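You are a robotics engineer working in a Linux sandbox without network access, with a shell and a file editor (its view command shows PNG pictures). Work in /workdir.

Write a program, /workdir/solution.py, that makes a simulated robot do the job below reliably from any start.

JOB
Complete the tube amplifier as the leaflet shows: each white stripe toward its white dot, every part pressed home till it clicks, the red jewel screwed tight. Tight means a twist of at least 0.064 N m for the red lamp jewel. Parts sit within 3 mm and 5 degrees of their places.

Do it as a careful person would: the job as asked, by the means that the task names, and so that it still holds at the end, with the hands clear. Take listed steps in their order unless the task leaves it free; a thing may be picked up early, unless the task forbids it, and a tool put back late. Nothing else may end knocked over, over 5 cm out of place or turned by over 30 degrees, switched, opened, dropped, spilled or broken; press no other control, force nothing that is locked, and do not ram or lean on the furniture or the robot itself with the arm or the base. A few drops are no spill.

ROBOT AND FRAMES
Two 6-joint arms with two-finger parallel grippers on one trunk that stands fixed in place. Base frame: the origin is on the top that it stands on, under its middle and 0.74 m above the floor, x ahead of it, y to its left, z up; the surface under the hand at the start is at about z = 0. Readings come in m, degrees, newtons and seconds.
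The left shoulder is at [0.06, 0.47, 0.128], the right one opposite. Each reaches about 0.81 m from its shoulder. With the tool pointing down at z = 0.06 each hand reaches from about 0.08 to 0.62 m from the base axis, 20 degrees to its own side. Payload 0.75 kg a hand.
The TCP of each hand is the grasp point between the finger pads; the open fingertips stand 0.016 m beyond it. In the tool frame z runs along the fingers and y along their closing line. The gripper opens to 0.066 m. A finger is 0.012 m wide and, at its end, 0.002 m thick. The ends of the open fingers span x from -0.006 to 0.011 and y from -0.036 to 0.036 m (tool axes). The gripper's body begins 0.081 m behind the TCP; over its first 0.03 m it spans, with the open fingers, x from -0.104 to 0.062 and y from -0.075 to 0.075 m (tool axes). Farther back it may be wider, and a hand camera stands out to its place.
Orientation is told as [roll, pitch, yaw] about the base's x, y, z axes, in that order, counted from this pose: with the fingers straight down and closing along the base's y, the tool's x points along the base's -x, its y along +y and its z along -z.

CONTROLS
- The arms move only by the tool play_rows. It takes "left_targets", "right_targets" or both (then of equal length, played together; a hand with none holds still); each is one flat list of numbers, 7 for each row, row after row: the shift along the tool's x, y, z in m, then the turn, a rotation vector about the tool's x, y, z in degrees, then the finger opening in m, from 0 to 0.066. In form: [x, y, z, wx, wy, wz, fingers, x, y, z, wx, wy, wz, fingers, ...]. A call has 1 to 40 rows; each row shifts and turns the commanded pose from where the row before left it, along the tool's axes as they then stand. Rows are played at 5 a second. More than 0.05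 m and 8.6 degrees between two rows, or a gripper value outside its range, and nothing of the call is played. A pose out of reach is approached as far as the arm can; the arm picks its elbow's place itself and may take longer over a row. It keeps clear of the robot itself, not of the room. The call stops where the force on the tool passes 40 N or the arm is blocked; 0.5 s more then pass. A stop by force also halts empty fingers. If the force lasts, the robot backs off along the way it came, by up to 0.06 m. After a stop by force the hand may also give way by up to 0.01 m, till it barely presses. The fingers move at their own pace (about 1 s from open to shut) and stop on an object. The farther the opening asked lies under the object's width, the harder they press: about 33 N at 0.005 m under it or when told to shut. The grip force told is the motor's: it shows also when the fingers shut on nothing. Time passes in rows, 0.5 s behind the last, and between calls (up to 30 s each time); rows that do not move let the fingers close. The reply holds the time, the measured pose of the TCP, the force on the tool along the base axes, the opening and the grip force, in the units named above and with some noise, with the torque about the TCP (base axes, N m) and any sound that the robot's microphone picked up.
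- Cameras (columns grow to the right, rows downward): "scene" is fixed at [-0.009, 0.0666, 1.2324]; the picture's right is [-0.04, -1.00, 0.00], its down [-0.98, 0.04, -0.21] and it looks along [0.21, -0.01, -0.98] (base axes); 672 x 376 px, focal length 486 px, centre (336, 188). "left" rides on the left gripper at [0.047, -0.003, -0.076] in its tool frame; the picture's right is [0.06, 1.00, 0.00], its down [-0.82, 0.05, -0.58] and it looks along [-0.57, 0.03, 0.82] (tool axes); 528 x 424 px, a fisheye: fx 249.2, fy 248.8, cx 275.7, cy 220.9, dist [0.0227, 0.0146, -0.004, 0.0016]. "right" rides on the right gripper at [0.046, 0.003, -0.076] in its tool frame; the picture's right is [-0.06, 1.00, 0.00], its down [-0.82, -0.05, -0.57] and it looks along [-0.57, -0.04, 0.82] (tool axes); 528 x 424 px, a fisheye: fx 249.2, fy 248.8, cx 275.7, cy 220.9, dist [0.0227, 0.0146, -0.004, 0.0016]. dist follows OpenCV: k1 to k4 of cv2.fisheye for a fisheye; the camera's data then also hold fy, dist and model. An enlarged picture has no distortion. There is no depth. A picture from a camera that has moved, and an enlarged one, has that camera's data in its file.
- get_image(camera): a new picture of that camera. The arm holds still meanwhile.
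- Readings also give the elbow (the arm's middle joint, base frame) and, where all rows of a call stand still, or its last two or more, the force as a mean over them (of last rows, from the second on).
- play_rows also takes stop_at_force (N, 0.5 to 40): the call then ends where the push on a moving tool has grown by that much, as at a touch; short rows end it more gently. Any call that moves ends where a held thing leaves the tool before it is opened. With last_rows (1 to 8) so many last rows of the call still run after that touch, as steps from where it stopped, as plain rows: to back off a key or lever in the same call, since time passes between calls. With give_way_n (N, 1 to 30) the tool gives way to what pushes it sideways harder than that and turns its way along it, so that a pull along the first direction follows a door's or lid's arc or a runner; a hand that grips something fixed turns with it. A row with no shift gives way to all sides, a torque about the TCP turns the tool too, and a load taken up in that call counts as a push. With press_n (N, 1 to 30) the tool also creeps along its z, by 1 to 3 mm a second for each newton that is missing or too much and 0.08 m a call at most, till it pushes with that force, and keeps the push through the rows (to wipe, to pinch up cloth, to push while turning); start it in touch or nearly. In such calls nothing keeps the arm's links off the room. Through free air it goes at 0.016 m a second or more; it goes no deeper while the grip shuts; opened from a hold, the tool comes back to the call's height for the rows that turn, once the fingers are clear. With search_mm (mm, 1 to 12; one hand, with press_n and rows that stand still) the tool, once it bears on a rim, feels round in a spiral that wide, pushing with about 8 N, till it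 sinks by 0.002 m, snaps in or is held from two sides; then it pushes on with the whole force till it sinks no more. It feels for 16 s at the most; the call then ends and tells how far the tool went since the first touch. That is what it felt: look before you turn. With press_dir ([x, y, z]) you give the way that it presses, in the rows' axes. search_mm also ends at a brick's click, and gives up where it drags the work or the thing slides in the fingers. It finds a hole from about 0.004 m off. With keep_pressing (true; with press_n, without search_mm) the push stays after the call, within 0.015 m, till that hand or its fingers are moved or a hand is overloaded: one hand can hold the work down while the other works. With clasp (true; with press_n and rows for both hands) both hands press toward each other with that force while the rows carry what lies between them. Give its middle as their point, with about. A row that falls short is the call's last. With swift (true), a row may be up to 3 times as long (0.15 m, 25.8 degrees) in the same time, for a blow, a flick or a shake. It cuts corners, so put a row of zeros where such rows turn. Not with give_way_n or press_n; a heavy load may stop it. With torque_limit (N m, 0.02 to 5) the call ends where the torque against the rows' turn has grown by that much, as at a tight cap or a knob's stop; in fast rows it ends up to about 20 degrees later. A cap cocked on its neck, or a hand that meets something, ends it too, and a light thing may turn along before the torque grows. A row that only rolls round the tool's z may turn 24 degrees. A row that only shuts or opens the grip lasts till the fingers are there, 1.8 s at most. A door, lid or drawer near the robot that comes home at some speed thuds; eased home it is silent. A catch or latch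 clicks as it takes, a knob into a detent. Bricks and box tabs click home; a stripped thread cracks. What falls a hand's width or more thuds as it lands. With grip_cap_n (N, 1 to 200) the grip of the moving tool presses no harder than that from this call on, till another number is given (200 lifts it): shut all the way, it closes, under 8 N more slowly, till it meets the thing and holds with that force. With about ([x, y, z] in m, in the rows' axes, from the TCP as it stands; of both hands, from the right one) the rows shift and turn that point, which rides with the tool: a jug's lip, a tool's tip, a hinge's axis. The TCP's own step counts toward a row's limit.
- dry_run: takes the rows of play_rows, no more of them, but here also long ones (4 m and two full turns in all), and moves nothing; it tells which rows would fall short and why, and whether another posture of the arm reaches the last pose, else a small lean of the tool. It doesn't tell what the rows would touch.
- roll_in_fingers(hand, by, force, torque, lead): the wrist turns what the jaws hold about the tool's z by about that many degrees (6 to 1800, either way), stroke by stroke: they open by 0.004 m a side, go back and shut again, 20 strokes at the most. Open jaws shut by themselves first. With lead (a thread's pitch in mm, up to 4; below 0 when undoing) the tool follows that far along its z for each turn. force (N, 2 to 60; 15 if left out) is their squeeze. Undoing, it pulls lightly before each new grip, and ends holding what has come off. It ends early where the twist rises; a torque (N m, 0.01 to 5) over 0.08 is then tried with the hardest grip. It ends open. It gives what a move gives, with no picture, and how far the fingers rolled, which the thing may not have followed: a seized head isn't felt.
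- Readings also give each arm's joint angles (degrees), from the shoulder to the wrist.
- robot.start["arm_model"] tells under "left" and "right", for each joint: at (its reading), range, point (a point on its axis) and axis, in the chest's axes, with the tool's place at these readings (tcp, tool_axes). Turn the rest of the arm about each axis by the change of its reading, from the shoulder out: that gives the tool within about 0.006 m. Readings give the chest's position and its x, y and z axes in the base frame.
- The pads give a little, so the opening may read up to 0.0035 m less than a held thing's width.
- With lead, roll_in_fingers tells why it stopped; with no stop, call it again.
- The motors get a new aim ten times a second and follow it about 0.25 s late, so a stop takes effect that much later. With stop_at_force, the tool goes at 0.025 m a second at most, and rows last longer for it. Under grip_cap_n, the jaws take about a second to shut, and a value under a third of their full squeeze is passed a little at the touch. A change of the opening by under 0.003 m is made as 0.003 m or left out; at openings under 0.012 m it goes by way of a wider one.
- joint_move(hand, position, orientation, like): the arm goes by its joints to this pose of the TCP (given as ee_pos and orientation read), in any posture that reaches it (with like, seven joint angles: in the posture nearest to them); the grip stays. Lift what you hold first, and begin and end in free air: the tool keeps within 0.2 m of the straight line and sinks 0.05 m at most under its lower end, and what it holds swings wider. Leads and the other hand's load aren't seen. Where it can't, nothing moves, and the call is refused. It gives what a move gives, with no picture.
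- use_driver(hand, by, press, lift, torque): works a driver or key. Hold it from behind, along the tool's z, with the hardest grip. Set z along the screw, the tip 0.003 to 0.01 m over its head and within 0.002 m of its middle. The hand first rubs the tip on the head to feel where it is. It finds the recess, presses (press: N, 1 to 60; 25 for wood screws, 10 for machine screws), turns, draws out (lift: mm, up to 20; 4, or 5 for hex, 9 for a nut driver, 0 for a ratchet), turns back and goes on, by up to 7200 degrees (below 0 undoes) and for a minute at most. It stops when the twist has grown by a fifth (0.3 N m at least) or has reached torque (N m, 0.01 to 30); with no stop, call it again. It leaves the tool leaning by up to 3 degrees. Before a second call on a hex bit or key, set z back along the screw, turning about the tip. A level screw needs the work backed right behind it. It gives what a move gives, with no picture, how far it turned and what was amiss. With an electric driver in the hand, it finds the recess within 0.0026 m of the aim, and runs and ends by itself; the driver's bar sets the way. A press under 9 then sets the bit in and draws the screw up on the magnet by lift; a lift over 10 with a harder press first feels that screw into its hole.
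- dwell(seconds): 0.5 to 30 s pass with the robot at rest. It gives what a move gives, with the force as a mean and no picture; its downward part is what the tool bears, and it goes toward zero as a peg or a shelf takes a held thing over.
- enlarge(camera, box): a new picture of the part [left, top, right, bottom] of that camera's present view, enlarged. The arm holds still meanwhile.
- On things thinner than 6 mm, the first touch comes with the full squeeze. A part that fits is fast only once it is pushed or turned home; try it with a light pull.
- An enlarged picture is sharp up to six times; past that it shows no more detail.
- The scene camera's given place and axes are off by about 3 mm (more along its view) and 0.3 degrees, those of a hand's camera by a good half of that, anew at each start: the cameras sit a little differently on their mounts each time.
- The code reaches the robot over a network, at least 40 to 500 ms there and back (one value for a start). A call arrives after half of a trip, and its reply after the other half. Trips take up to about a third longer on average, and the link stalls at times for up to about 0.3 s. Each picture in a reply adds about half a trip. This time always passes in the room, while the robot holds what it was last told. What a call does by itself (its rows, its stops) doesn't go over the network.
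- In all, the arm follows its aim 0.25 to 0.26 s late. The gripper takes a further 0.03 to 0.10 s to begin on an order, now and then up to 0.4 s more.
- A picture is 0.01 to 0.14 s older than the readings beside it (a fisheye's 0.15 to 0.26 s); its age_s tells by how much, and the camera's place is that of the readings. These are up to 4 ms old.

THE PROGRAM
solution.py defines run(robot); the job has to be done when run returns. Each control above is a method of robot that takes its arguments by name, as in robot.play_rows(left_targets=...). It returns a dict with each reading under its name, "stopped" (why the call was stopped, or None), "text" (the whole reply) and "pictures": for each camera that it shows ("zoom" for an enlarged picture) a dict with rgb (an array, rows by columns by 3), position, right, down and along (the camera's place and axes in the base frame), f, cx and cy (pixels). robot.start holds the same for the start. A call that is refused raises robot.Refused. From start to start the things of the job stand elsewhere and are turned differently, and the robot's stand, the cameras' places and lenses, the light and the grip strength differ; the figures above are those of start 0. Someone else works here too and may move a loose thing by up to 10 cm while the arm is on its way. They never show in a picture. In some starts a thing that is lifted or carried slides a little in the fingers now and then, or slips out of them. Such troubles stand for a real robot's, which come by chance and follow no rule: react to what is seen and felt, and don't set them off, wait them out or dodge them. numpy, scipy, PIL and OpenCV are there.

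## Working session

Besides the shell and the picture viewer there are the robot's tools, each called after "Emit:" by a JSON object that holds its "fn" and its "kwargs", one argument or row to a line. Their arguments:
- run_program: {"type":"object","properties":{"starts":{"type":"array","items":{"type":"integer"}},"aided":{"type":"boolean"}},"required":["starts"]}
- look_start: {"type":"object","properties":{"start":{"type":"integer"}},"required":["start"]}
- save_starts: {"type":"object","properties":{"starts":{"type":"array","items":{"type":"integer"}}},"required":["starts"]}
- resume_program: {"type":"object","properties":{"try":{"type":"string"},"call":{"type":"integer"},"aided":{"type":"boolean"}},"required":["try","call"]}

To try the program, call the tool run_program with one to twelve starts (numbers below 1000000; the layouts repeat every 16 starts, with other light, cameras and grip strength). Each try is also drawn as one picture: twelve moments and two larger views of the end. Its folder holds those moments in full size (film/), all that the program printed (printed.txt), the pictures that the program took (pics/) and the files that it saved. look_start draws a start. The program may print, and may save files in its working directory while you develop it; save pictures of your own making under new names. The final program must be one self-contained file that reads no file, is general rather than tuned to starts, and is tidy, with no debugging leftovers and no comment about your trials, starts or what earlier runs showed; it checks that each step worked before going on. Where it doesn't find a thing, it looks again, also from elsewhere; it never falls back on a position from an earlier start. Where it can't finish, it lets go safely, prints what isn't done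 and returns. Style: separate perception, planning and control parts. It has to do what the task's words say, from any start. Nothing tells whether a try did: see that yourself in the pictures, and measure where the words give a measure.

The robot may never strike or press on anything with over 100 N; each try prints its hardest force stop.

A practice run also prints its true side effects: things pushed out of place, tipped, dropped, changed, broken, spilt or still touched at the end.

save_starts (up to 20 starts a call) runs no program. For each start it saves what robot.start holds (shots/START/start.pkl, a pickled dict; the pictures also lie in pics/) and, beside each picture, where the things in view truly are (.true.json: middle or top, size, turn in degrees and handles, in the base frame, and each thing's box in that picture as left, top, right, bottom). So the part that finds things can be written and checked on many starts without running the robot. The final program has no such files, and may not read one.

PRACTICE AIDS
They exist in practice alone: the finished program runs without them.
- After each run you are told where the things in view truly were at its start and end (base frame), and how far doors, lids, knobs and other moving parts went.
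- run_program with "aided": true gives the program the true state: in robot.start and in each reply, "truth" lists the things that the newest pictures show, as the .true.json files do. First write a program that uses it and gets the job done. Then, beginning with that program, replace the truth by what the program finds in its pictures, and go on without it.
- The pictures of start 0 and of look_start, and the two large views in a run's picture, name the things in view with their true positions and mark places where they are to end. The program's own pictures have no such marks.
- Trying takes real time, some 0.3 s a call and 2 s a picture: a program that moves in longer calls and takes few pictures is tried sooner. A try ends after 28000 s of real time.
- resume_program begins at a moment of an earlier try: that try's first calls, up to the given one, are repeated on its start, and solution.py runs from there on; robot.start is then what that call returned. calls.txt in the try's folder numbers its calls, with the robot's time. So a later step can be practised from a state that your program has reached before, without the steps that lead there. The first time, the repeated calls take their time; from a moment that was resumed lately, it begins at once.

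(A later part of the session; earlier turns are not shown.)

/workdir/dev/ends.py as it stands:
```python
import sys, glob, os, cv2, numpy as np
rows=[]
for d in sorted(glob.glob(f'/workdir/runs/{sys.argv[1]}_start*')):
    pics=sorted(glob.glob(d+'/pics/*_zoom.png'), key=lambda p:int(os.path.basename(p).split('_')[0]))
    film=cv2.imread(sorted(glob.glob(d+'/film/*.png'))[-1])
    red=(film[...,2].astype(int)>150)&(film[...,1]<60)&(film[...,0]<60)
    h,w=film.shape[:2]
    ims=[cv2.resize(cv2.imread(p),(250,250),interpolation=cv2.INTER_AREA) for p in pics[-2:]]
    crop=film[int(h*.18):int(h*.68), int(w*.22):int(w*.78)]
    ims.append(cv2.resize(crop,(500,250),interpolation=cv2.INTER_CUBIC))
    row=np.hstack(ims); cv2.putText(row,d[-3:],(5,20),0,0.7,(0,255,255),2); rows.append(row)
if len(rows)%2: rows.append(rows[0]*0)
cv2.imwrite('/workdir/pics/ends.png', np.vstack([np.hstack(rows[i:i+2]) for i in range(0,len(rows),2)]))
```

Emit:
{"fn": "run_program", "kwargs": {
  "starts": [167,168,169,170,171,172,173]
}}

```text
start 167: the program ran to its end; ended at 3008 s after 1699 calls; force stops 0; side effects: none; picture: runs/029_start167/film.png
truly, at the start (base frame, m): amplifier chassis middle [0.347, 0.13, 0.069], turned -90.0 degrees; small tube middle [0.137, -0.012, 0.01], turned -25.0 degrees; small tube middle [0.498, -0.019, 0.01], turned -34.0 degrees; small tube middle [0.405, -0.214, 0.02], turned 179.0 degrees; blue capacitor middle [0.173, 0.321, 0.016], turned 100.0 degrees; blue capacitor middle [0.449, 0.507, 0.025], turned 48.0 degrees; brown rectifier tube middle [0.185, 0.591, 0.017], turned -154.0 degrees; black power tube middle [0.335, 0.375, 0.058], turned -113.0 degrees; black power tube middle [0.447, 0.433, 0.024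], turned 77.0 degrees; black power tube middle [0.209, 0.444, 0.024], turned 168.0 degrees; black power tube middle [0.534, 0.187, 0.015], turned 63.0 degrees; tube shield middle [0.215, 0.09, 0.022], turned -5.0 degrees; tube shield middle [0.3, -0.185, 0.04], turned -78.0 degrees; tube shield middle [0.406, -0.263, 0.022], turned -5.0 degrees; pointer knob middle [0.28, -0.119, 0.019], turned -145.0 degrees; pointer knob middle [0.138, -0.267, 0.01], turned -75.0 degrees
truly, at the end (base frame, m): amplifier chassis middle [0.347, 0.13, 0.069], turned -90.0 degrees; small tube middle [0.278, 0.278, 0.087], turned -88.0 degrees; blue capacitor middle [0.417, 0.064, 0.092], turned 82.0 degrees; blue capacitor middle [0.417, 0.118, 0.092], turned 49.0 degrees; brown rectifier tube middle [0.343, -0.007, 0.111], turned -92.0 degrees; black power tube middle [0.343, 0.272, 0.104], turned -89.0 degrees; black power tube middle [0.343, 0.206, 0.104], turned -89.0 degrees; black power tube middle [0.343, 0.074, 0.104], turned -90.0 degrees; black power tube middle [0.343, 0.14, 0.104], turned -89.0 degrees; tube shield middle [0.278, 0.17, 0.088], turned -157.0 degrees; tube shield middle [0.278, 0.278, 0.088], turned -41.0 degrees; tube shield middle [0.278, 0.224, 0.088], turned -120.0 degrees; pointer knob middle [0.281, 0.116, 0.067], turned -88.0 degrees; pointer knob middle [0.281, 0.024, 0.067], turned -90.0 degrees; pointer knob middle [0.281, 0.07, 0.067], turned -91.0 degrees; red lamp jewel middle [0.275, -0.028, 0.068], turned -90.0 degrees
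blue capacitor 1: the left arm cannot go straight on
brown rectifier: there is no free way for the left arm
brown rectifier: there is no free way for the left arm
tube shield 2: the tube shield is not where it was seen
pointer knob 1: the pointer knob came loose again
The amplifier is complete.

start 168: the program ran to its end; ended at 2050 s after 1458 calls; force stops 0; side effects: none; picture: runs/029_start168/film.png
truly, at the start (base frame, m): amplifier chassis middle [0.347, -0.07, 0.069], turned -90.0 degrees; small tube middle [0.371, -0.336, 0.019], turned -35.0 degrees; small tube middle [0.467, -0.281, 0.019], turned 141.0 degrees; small tube middle [0.252, -0.438, 0.019], turned -144.0 degrees; blue capacitor middle [0.284, 0.158, 0.025], turned -25.0 degrees; blue capacitor middle [0.157, 0.302, 0.016], turned 111.0 degrees; brown rectifier tube middle [0.333, 0.308, 0.065], turned -113.0 degrees; black power tube middle [0.335, 0.175, 0.058], turned -113.0 degrees; black power tube middle [0.537, 0.13, 0.015], turned 75.0 degrees; black power tube middle [0.558, 0.245, 0.015], turned -25.0 degrees; black power tube middle [0.337, 0.239, 0.058], turned -173.0 degrees; tube shield middle [0.202, -0.24, 0.022], turned -81.0 degrees; tube shield middle [0.3, -0.385, 0.04], turned -78.0 degrees; tube shield middle [0.187, -0.555, 0.013], turned -94.0 degrees; pointer knob middle [0.275, -0.313, 0.019], turned 178.0 degrees; pointer knob middle [0.426, -0.429, 0.019], turned -90.0 degrees
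truly, at the end (base frame, m): amplifier chassis middle [0.347, -0.07, 0.069], turned -90.0 degrees; small tube middle [0.278, 0.078, 0.087], turned -90.0 degrees; blue capacitor middle [0.417, -0.136, 0.092], turned -14.0 degrees; blue capacitor middle [0.417, -0.082, 0.092], turned 64.0 degrees; brown rectifier tube middle [0.343, -0.207, 0.111], turned -91.0 degrees; black power tube middle [0.343, 0.006, 0.104], turned -90.0 degrees; black power tube middle [0.343, -0.126, 0.104], turned -90.0 degrees; black power tube middle [0.343, -0.06, 0.104], turned -90.0 degrees; black power tube middle [0.343, 0.072, 0.104], turned -89.0 degrees; tube shield middle [0.278, 0.024, 0.088], turned -136.0 degrees; tube shield middle [0.278, 0.078, 0.088], turned -69.0 degrees; tube shield middle [0.278, -0.03, 0.088], turned 146.0 degrees; pointer knob middle [0.281, -0.13, 0.067], turned -90.0 degrees; pointer knob middle [0.281, -0.176, 0.067], turned -89.0 degrees; pointer knob middle [0.281, -0.084, 0.067], turned -92.0 degrees; red lamp jewel middle [0.275, -0.228, 0.068], turned -131.0 degrees
small tube 3: the fingers did not get round the small tube
The amplifier is complete.

start 169: the program ran to its end; ended at 2245 s after 1590 calls; force stops 1, the hardest at 40 N; side effects: none; picture: runs/029_start169/film.png
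truly, at the start (base frame, m): amplifier chassis middle [0.347, 0.03, 0.069], turned -90.0 degrees; small tube middle [0.142, -0.118, 0.01], turned -165.0 degrees; small tube middle [0.429, -0.283, 0.019], turned 160.0 degrees; small tube middle [0.14, -0.365, 0.01], turned 155.0 degrees; blue capacitor middle [0.154, 0.319, 0.016], turned 117.0 degrees; blue capacitor middle [0.389, 0.416, 0.025], turned 13.0 degrees; brown rectifier tube middle [0.275, 0.394, 0.026], turned 146.0 degrees; black power tube middle [0.335, 0.275, 0.058], turned -113.0 degrees; black power tube middle [0.409, 0.343, 0.025], turned 93.0 degrees; black power tube middle [0.514, 0.369, 0.016], turned 12.0 degrees; black power tube middle [0.175, 0.365, 0.021], turned -132.0 degrees; tube shield middle [0.209, -0.178, 0.022], turned 140.0 degrees; tube shield middle [0.3, -0.285, 0.04], turned -78.0 degrees; tube shield middle [0.416, -0.185, 0.022], turned -5.0 degrees; pointer knob middle [0.046, -0.121, 0.01], turned 82.0 degrees; pointer knob middle [0.472, -0.212, 0.019], turned 127.0 degrees
truly, at the end (base frame, m): amplifier chassis middle [0.347, 0.03, 0.069], turned -90.0 degrees; small tube middle [0.278, 0.178, 0.087], turned -89.0 degrees; blue capacitor middle [0.417, -0.036, 0.092], turned -15.0 degrees; blue capacitor middle [0.417, 0.018, 0.092], turned -171.0 degrees; brown rectifier tube middle [0.343, -0.107, 0.111], turned -91.0 degrees; black power tube middle [0.343, 0.172, 0.104], turned -89.0 degrees; black power tube middle [0.343, 0.04, 0.104], turned -90.0 degrees; black power tube middle [0.343, 0.106, 0.104], turned -89.0 degrees; black power tube middle [0.343, -0.026, 0.104], turned -90.0 degrees; tube shield middle [0.278, 0.124, 0.088], turned 157.0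 degrees; tube shield middle [0.278, 0.178, 0.088], turned 179.0 degrees; tube shield middle [0.278, 0.07, 0.088], turned 147.0 degrees; pointer knob middle [0.281, 0.016, 0.067], turned -91.0 degrees; pointer knob middle [0.281, -0.076, 0.067], turned -88.0 degrees; pointer knob middle [0.281, -0.03, 0.067], turned -90.0 degrees; red lamp jewel middle [0.275, -0.128, 0.068], turned -122.0 degrees
blue capacitor 1: the blue capacitor did not click home
black power tube 3: the black power tube does not sit right
The amplifier is complete.

start 170: the program ran to its end; ended at 2131 s after 1613 calls; force stops 0; side effects: none; picture: runs/029_start170/film.png
truly, at the start (base frame, m): amplifier chassis middle [0.347, -0.02, 0.069], turned -90.0 degrees; small tube middle [0.211, -0.135, 0.019], turned -32.0 degrees; small tube middle [0.41, -0.27, 0.019], turned -41.0 degrees; small tube middle [0.253, -0.353, 0.019], turned 16.0 degrees; blue capacitor middle [0.154, 0.134, 0.016], turned -98.0 degrees; blue capacitor middle [0.375, 0.348, 0.025], turned 161.0 degrees; brown rectifier tube middle [0.147, 0.341, 0.017], turned 146.0 degrees; black power tube middle [0.335, 0.225, 0.058], turned -113.0 degrees; black power tube middle [0.528, 0.228, 0.015], turned 79.0 degrees; black power tube middle [0.221, 0.461, 0.015], turned 162.0 degrees; black power tube middle [0.52, 0.061, 0.015], turned 3.0 degrees; tube shield middle [0.151, -0.228, 0.013], turned -104.0 degrees; tube shield middle [0.3, -0.335, 0.04], turned -78.0 degrees; tube shield middle [0.43, -0.414, 0.022], turned 136.0 degrees; pointer knob middle [0.204, -0.196, 0.019], turned -17.0 degrees; pointer knob middle [0.301, -0.381, 0.019], turned 11.0 degrees
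truly, at the end (base frame, m): amplifier chassis middle [0.347, -0.02, 0.069], turned -90.0 degrees; small tube middle [0.278, 0.128, 0.087], turned -89.0 degrees; small tube middle [0.278, 0.02, 0.087], turned -90.0 degrees; small tube middle [0.278, 0.074, 0.087], turned -89.0 degrees; blue capacitor middle [0.417, -0.032, 0.092], turned 98.0 degrees; blue capacitor middle [0.417, -0.086, 0.092], turned 52.0 degrees; brown rectifier tube middle [0.343, -0.157, 0.111], turned -91.0 degrees; black power tube middle [0.343, 0.122, 0.104], turned -89.0 degrees; black power tube middle [0.343, 0.056, 0.104], turned -90.0 degrees; black power tube middle [0.343, -0.01, 0.104], turned -89.0 degrees; black power tube middle [0.343, -0.076, 0.104], turned -90.0 degrees; tube shield middle [0.278, 0.074, 0.088], turned 143.0 degrees; tube shield middle [0.278, 0.128, 0.088], turned 38.0 degrees; tube shield middle [0.278, 0.02, 0.088], turned -128.0 degrees; pointer knob middle [0.281, -0.126, 0.067], turned -89.0 degrees; pointer knob middle [0.281, -0.034, 0.067], turned -90.0 degrees
tube shield 1: the tube shield did not click home
small tube 1: the small tube did not click home
The amplifier is complete.

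start 171: the program ran to its end; ended at 2325 s after 1583 calls; force stops 0; side effects: none; picture: runs/029_start171/film.png
truly, at the start (base frame, m): amplifier chassis middle [0.347, 0.03, 0.069], turned -90.0 degrees; small tube middle [0.176, -0.278, 0.015], turned -130.0 degrees; small tube middle [0.228, -0.415, 0.01], turned -116.0 degrees; small tube middle [0.437, -0.191, 0.019], turned -12.0 degrees; blue capacitor middle [0.083, 0.244, 0.016], turned -151.0 degrees; blue capacitor middle [0.159, 0.368, 0.016], turned -90.0 degrees; brown rectifier tube middle [0.214, 0.486, 0.021], turned 173.0 degrees; black power tube middle [0.335, 0.275, 0.058], turned -113.0 degrees; black power tube middle [0.304, 0.437, 0.024], turned 164.0 degrees; black power tube middle [0.523, 0.285, 0.015], turned 9.0 degrees; black power tube middle [0.507, 0.154, 0.015], turned 168.0 degrees; tube shield middle [0.143, -0.202, 0.013], turned -166.0 degrees; tube shield middle [0.3, -0.285, 0.04], turned -78.0 degrees; tube shield middle [0.271, -0.333, 0.022], turned -178.0 degrees; pointer knob middle [0.322, -0.232, 0.019], turned -151.0 degrees; pointer knob middle [0.047, -0.293, 0.01], turned 139.0 degrees
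truly, at the end (base frame, m): amplifier chassis middle [0.347, 0.03, 0.069], turned -90.0 degrees; small tube middle [0.278, 0.178, 0.087], turned -90.0 degrees; small tube middle [0.278, 0.07, 0.087], turned -90.0 degrees; blue capacitor middle [0.417, 0.018, 0.092], turned 57.0 degrees; blue capacitor middle [0.417, -0.036, 0.092], turned 139.0 degrees; brown rectifier tube middle [0.343, -0.107, 0.111], turned -92.0 degrees; black power tube middle [0.343, 0.172, 0.104], turned -88.0 degrees; black power tube middle [0.343, -0.026, 0.104], turned -91.0 degrees; black power tube middle [0.343, 0.106, 0.104], turned -89.0 degrees; black power tube middle [0.343, 0.04, 0.104], turned -90.0 degrees; tube shield middle [0.278, 0.178, 0.088], turned -120.0 degrees; tube shield middle [0.278, 0.124, 0.088], turned -60.0 degrees; tube shield middle [0.278, 0.07, 0.088], turned -128.0 degrees; pointer knob middle [0.281, -0.03, 0.067], turned -91.0 degrees; pointer knob middle [0.281, -0.076, 0.067], turned -90.0 degrees; pointer knob middle [0.281, 0.016, 0.067], turned -90.0 degrees
blue capacitor 1: the blue capacitor slipped out of the fingers
pointer knob 1: the pointer knob came loose again
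pointer knob 3: the pointer knob does not sit right
The amplifier is complete.

start 172: the program ran to its end; ended at 2396 s after 1606 calls; force stops 0; side effects: none; picture: runs/029_start172/film.png
truly, at the start (base frame, m): amplifier chassis middle [0.347, 0.03, 0.069], turned -90.0 degrees; small tube middle [0.14, -0.14, 0.01], turned -110.0 degrees; small tube middle [0.239, -0.422, 0.01], turned -90.0 degrees; small tube middle [0.399, -0.286, 0.019], turned -141.0 degrees; blue capacitor middle [0.178, 0.186, 0.022], turned -175.0 degrees; blue capacitor middle [0.498, 0.237, 0.02], turned -49.0 degrees; brown rectifier tube middle [0.392, 0.31, 0.034], turned -85.0 degrees; black power tube middle [0.335, 0.275, 0.058], turned -113.0 degrees; black power tube middle [0.145, 0.342, 0.015], turned -98.0 degrees; black power tube middle [0.371, 0.403, 0.024], turned -33.0 degrees; black power tube middle [0.524, 0.119, 0.015], turned 105.0 degrees; tube shield middle [0.147, -0.063, 0.013], turned 7.0 degrees; tube shield middle [0.3, -0.285, 0.04], turned -78.0 degrees; tube shield middle [0.437, -0.207, 0.022], turned 153.0 degrees; pointer knob middle [0.261, -0.229, 0.019], turned -90.0 degrees; pointer knob middle [0.369, -0.381, 0.019], turned -83.0 degrees
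truly, at the end (base frame, m): amplifier chassis middle [0.347, 0.03, 0.069], turned -90.0 degrees; small tube middle [0.278, 0.178, 0.087], turned -89.0 degrees; small tube middle [0.278, 0.124, 0.087], turned -90.0 degrees; blue capacitor middle [0.417, 0.018, 0.092], turned 104.0 degrees; blue capacitor middle [0.417, -0.036, 0.092], turned -4.0 degrees; brown rectifier tube middle [0.343, -0.107, 0.111], turned -91.0 degrees; black power tube middle [0.343, 0.172, 0.104], turned -89.0 degrees; black power tube middle [0.343, 0.106, 0.104], turned -89.0 degrees; black power tube middle [0.343, -0.026, 0.104], turned -90.0 degrees; black power tube middle [0.343, 0.04, 0.104], turned -90.0 degrees; tube shield middle [0.278, 0.07, 0.088], turned 30.0 degrees; tube shield middle [0.278, 0.178, 0.088], turned -102.0 degrees; tube shield middle [0.278, 0.124, 0.088], turned -128.0 degrees; pointer knob middle [0.281, 0.016, 0.067], turned -92.0 degrees; pointer knob middle [0.281, -0.03, 0.067], turned -90.0 degrees; pointer knob middle [0.281, -0.076, 0.067], turned -88.0 degrees
The amplifier is complete.

start 173: the program ran to its end; ended at 2665 s after 1531 calls; force stops 0; side effects: none; picture: runs/029_start173/film.png
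truly, at the start (base frame, m): amplifier chassis middle [0.347, 0.08, 0.069], turned -90.0 degrees; small tube middle [0.256, -0.178, 0.019], turned -49.0 degrees; small tube middle [0.435, -0.316, 0.019], turned 84.0 degrees; small tube middle [0.201, -0.38, 0.01], turned 172.0 degrees; blue capacitor middle [0.277, 0.324, 0.025], turned 176.0 degrees; blue capacitor middle [0.449, 0.45, 0.025], turned -19.0 degrees; brown rectifier tube middle [0.388, 0.414, 0.026], turned 39.0 degrees; black power tube middle [0.335, 0.325, 0.058], turned -113.0 degrees; black power tube middle [0.214, 0.546, 0.015], turned 167.0 degrees; black power tube middle [0.491, 0.291, 0.021], turned -53.0 degrees; black power tube middle [0.487, 0.392, 0.021], turned 66.0 degrees; tube shield middle [0.173, -0.219, 0.018], turned 63.0 degrees; tube shield middle [0.3, -0.235, 0.04], turned -78.0 degrees; tube shield middle [0.259, -0.311, 0.022], turned -17.0 degrees; pointer knob middle [0.128, -0.106, 0.01], turned -123.0 degrees; pointer knob middle [0.418, -0.229, 0.019], turned 23.0 degrees
truly, at the end (base frame, m): amplifier chassis middle [0.347, 0.08, 0.069], turned -90.0 degrees; small tube middle [0.278, 0.12, 0.087], turned -90.0 degrees; small tube middle [0.278, 0.228, 0.087], turned -89.0 degrees; small tube middle [0.278, 0.174, 0.087], turned -89.0 degrees; blue capacitor middle [0.417, 0.014, 0.092], turned 146.0 degrees; blue capacitor middle [0.417, 0.068, 0.092], turned -50.0 degrees; brown rectifier tube middle [0.343, -0.057, 0.111], turned -91.0 degrees; black power tube middle [0.343, 0.222, 0.104], turned -89.0 degrees; black power tube middle [0.343, 0.024, 0.104], turned -90.0 degrees; black power tube middle [0.343, 0.09, 0.104], turned -90.0 degrees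; black power tube middle [0.343, 0.156, 0.104], turned -89.0 degrees; tube shield middle [0.278, 0.174, 0.088], turned -170.0 degrees; tube shield middle [0.278, 0.228, 0.088], turned -100.0 degrees; tube shield middle [0.278, 0.12, 0.088], turned -179.0 degrees; pointer knob middle [0.281, 0.066, 0.067], turned -91.0 degrees; pointer knob middle [0.281, -0.026, 0.067], turned -90.0 degrees
tube shield 3: there is no free way for the right arm
tube shield 3: there is no free way for the right arm
The amplifier is complete.
```

```bash
cd /workdir; python3 dev/ends.py 029; cp solution.py dev/final_v1.py
```

```text
(no output)
```

View /workdir/pics/ends.png

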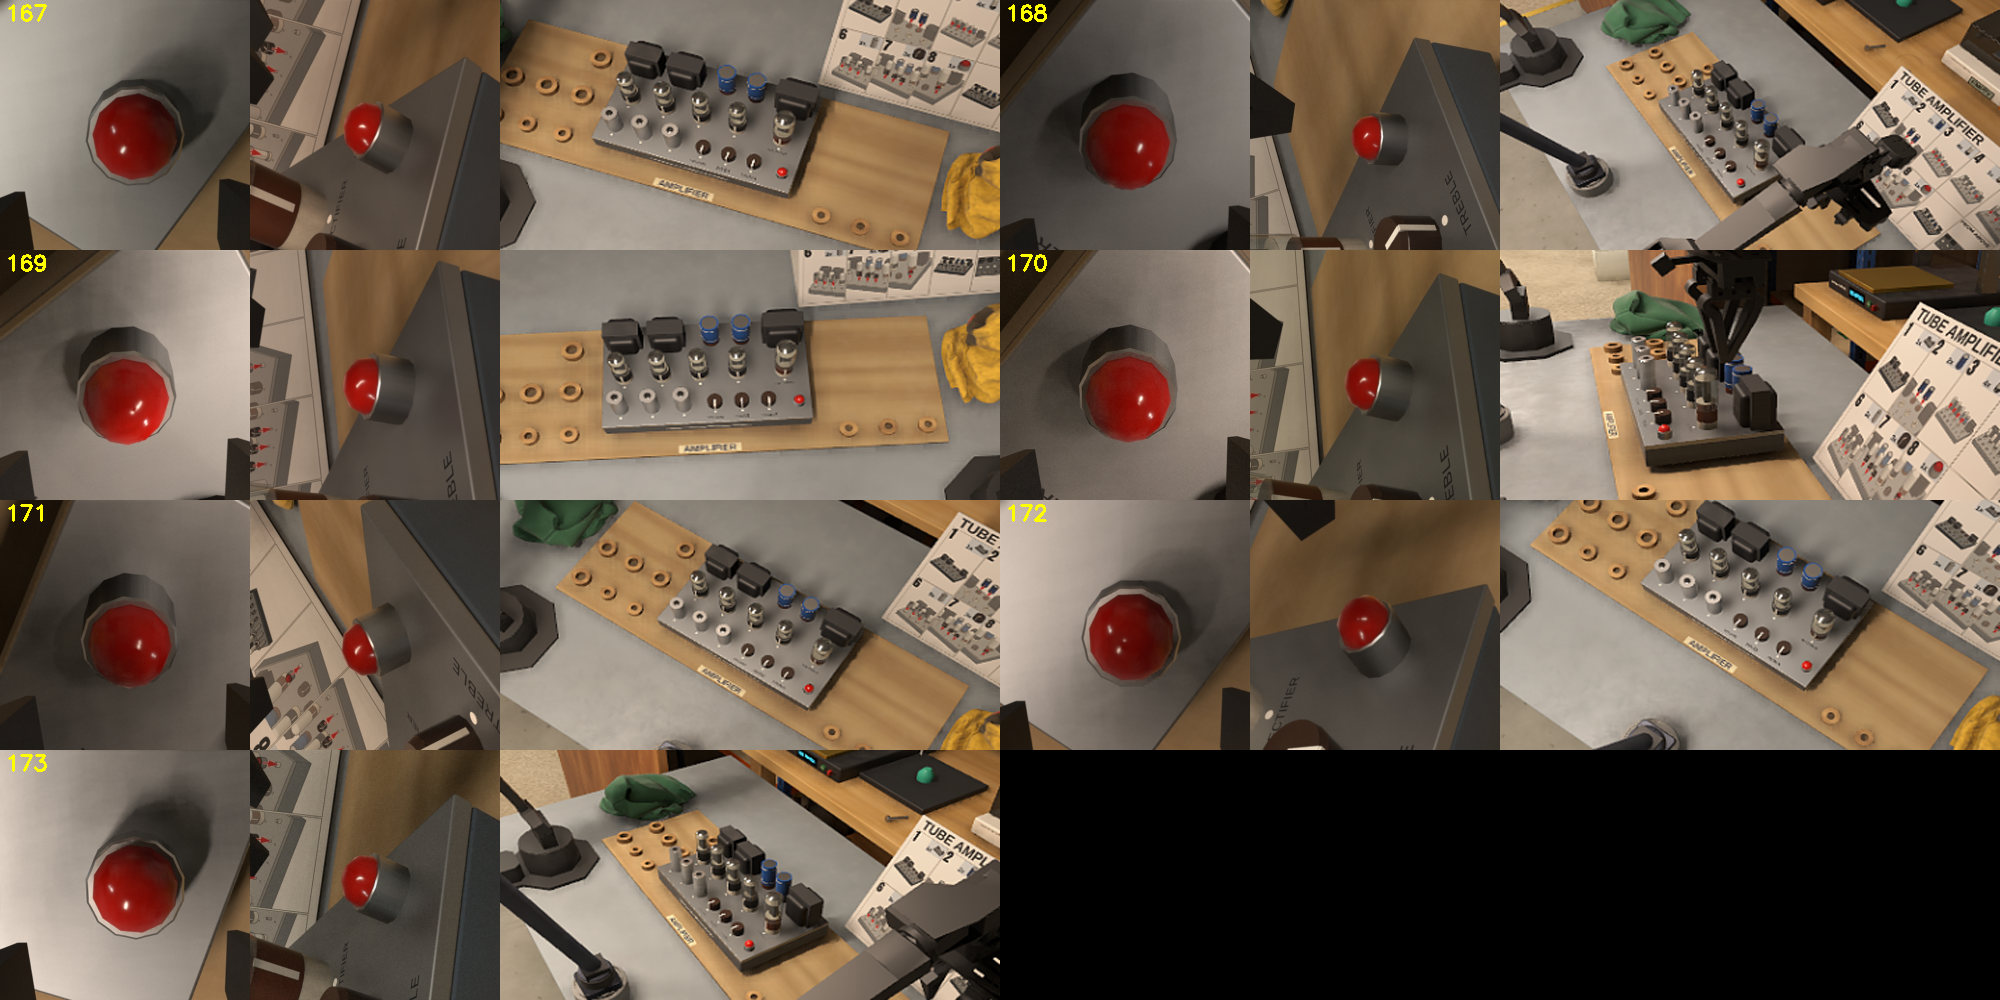

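View /workdir/runs/029_start170/film.png

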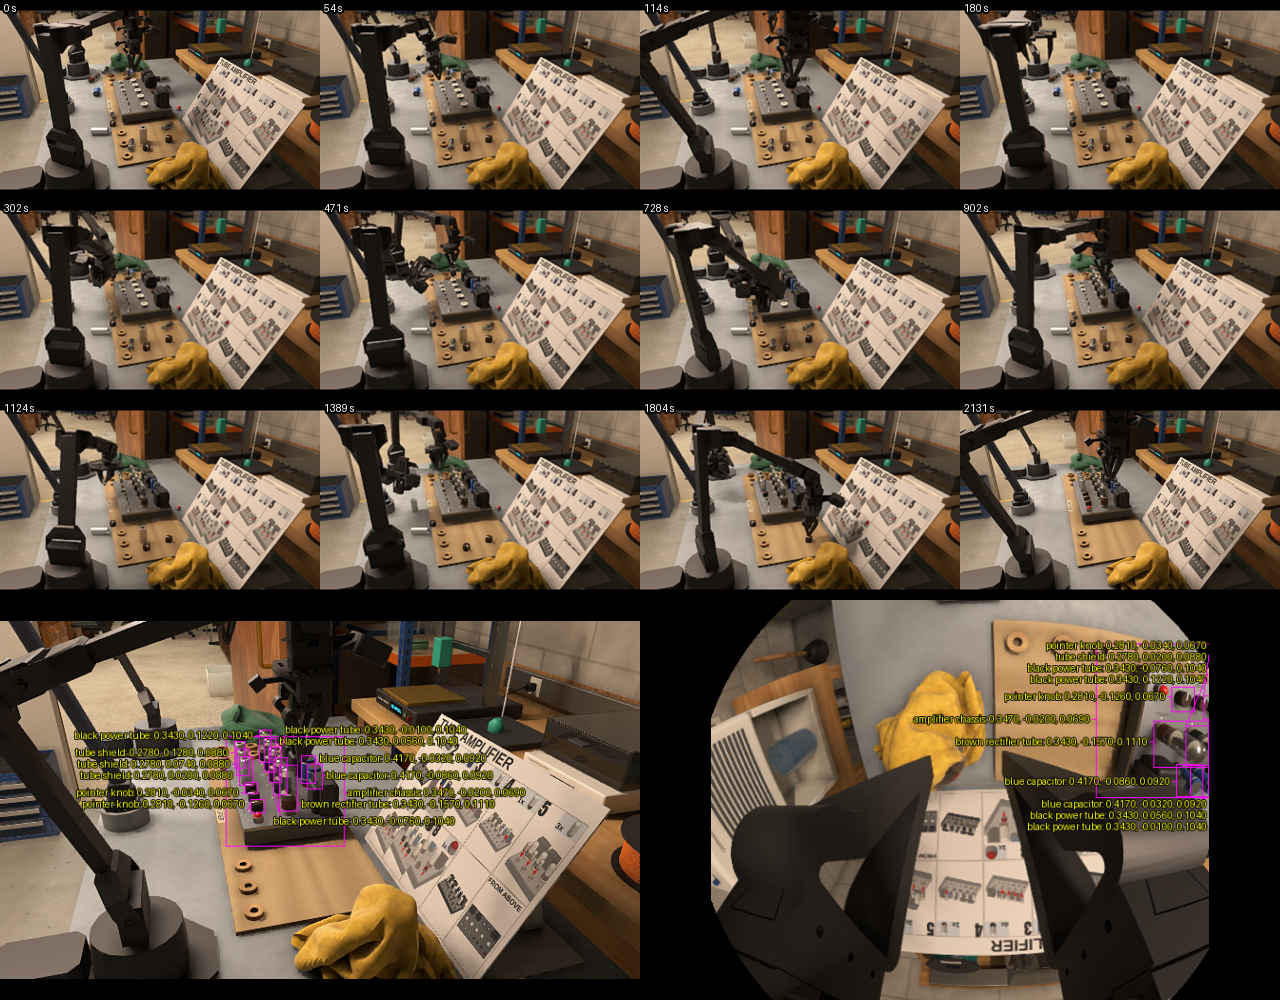

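```bash
cd /workdir; for d in runs/028_* runs/029_*; do cmp -s $d/solution.py solution.py && echo -n "same " ; echo "$d: $(grep -vc complete $d/printed.txt) retries"; done; grep -n "PARKED =" solution.py; tail -5 runs/029_start170/calls.txt
```

```text
same runs/028_start160: 1 retries
same runs/028_start161: 1 retries
same runs/028_start162: 1 retries
same runs/028_start163: 0 retries
same runs/028_start164: 3 retries
same runs/028_start165: 0 retries
same runs/028_start166: 4 retries
same runs/029_start167: 5 retries
same runs/029_start168: 1 retries
same runs/029_start169: 2 retries
same runs/029_start170: 2 retries
same runs/029_start171: 3 retries
same runs/029_start172: 0 retries
same runs/029_start173: 2 retries
351:PARKED = np.array([0.0, -19, 91, 0, 109, 0])
1609 2117.2 s enlarge
1610 2126.2 s play_rows
1611 2127.4 s play_rows
1612 2128.1 s joint_move
1613 2130.5 s play_rows
```

Emit:
{"fn": "run_program", "kwargs": {
  "starts": [174,175]
}}

```text
start 174: the program ran to its end; ended at 3501 s after 2746 calls; force stops 0; side effects: none; picture: runs/030_start174/film.png
truly, at the start (base frame, m): amplifier chassis middle [0.347, 0.03, 0.069], turned -90.0 degrees; small tube middle [0.175, 0.06, 0.01], turned -156.0 degrees; small tube middle [0.369, -0.311, 0.019], turned 143.0 degrees; small tube middle [0.249, -0.379, 0.019], turned 99.0 degrees; blue capacitor middle [0.182, 0.098, 0.022], turned -83.0 degrees; blue capacitor middle [0.561, 0.309, 0.016], turned -45.0 degrees; brown rectifier tube middle [0.216, 0.498, 0.017], turned 161.0 degrees; black power tube middle [0.335, 0.275, 0.058], turned -113.0 degrees; black power tube middle [0.17, 0.318, 0.019], turned 149.0 degrees; black power tube middle [0.129, 0.318, 0.015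], turned 138.0 degrees; black power tube middle [0.526, 0.061, 0.015], turned -30.0 degrees; tube shield middle [0.26, -0.236, 0.022], turned -38.0 degrees; tube shield middle [0.3, -0.285, 0.04], turned -78.0 degrees; tube shield middle [0.359, -0.371, 0.022], turned 97.0 degrees; pointer knob middle [0.185, -0.155, 0.015], turned -143.0 degrees; pointer knob middle [0.093, -0.314, 0.01], turned -116.0 degrees
truly, at the end (base frame, m): amplifier chassis middle [0.347, 0.03, 0.069], turned -90.0 degrees; small tube middle [0.278, 0.07, 0.087], turned -89.0 degrees; small tube middle [0.278, 0.124, 0.087], turned -90.0 degrees; small tube middle [0.278, 0.178, 0.087], turned -90.0 degrees; blue capacitor middle [0.417, -0.036, 0.092], turned -13.0 degrees; blue capacitor middle [0.417, 0.018, 0.092], turned 89.0 degrees; brown rectifier tube middle [0.343, -0.107, 0.111], turned -91.0 degrees; black power tube middle [0.343, 0.172, 0.104], turned -89.0 degrees; black power tube middle [0.343, 0.106, 0.104], turned -89.0 degrees; black power tube middle [0.343, 0.04, 0.104], turned -90.0 degrees; black power tube middle [0.343, -0.026, 0.104], turned -90.0 degrees; tube shield middle [0.278, 0.07, 0.088], turned -171.0 degrees; tube shield middle [0.278, 0.178, 0.088], turned -41.0 degrees; tube shield middle [0.278, 0.124, 0.088], turned -168.0 degrees; pointer knob middle [0.281, -0.03, 0.067], turned -89.0 degrees; pointer knob middle [0.122, -0.369, 0.013], turned -21.0 degrees
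black power tube 3: the black power tube slipped out of the fingers
pointer knob 3: the pointer knob slipped out of the fingers
pointer knob 3: no pointer knob was seen where a hand can take it
pointer knob 3: no pointer knob was seen where a hand can take it
pointer knob 3: no pointer knob was seen where a hand can take it
pointer knob 3: no pointer knob was seen where a hand can take it
pointer knob 3: no pointer knob was seen where a hand can take it
pointer knob 3: no pointer knob was seen where a hand can take it
pointer knob 3: no pointer knob was seen where a hand can take it
pointer knob 3: no pointer knob was seen where a hand can take it
pointer knob 3: no pointer knob was seen where a hand can take it
pointer knob 3: no pointer knob was seen where a hand can take it
pointer knob 3: no pointer knob was seen where a hand can take it
pointer knob 3: no pointer knob was seen where a hand can take it
pointer knob 3: no pointer knob was seen where a hand can take it
pointer knob 3: given up after 14 attempts
Not done: pointer knob 3, red jewel

start 175: the program ran to its end; ended at 2734 s after 1709 calls; force stops 0; side effects: none; picture: runs/030_start175/film.png
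truly, at the start (base frame, m): amplifier chassis middle [0.347, 0.13, 0.069], turned -90.0 degrees; small tube middle [0.203, -0.132, 0.019], turned -169.0 degrees; small tube middle [0.245, -0.214, 0.019], turned 82.0 degrees; small tube middle [0.101, -0.176, 0.01], turned -38.0 degrees; blue capacitor middle [0.113, 0.257, 0.016], turned 25.0 degrees; blue capacitor middle [0.532, 0.347, 0.016], turned 82.0 degrees; brown rectifier tube middle [0.465, 0.42, 0.026], turned 72.0 degrees; black power tube middle [0.335, 0.375, 0.058], turned -113.0 degrees; black power tube middle [0.21, 0.634, 0.015], turned -82.0 degrees; black power tube middle [0.445, 0.48, 0.024], turned -145.0 degrees; black power tube middle [0.535, 0.07, 0.015], turned -21.0 degrees; tube shield middle [0.325, -0.103, 0.022], turned -118.0 degrees; tube shield middle [0.3, -0.185, 0.04], turned -78.0 degrees; tube shield middle [0.425, -0.166, 0.022], turned 167.0 degrees; pointer knob middle [0.207, 0.004, 0.019], turned -58.0 degrees; pointer knob middle [0.072, -0.277, 0.01], turned -11.0 degrees
truly, at the end (base frame, m): amplifier chassis middle [0.347, 0.13, 0.069], turned -90.0 degrees; small tube middle [0.278, 0.17, 0.087], turned -89.0 degrees; small tube middle [0.278, 0.224, 0.087], turned -91.0 degrees; blue capacitor middle [0.417, 0.118, 0.092], turned 87.0 degrees; blue capacitor middle [0.417, 0.064, 0.092], turned -10.0 degrees; brown rectifier tube middle [0.343, -0.007, 0.111], turned -90.0 degrees; black power tube middle [0.343, 0.272, 0.104], turned -89.0 degrees; black power tube middle [0.343, 0.206, 0.104], turned -89.0 degrees; black power tube middle [0.343, 0.14, 0.104], turned -89.0 degrees; black power tube middle [0.343, 0.074, 0.104], turned -89.0 degrees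; tube shield middle [0.278, 0.224, 0.088], turned -179.0 degrees; tube shield middle [0.278, 0.278, 0.088], turned -81.0 degrees; tube shield middle [0.278, 0.17, 0.088], turned -161.0 degrees; pointer knob middle [0.281, 0.116, 0.067], turned -88.0 degrees; pointer knob middle [0.281, 0.024, 0.067], turned -92.0 degrees; pointer knob middle [0.281, 0.07, 0.067], turned -89.0 degrees
The amplifier is complete.
```

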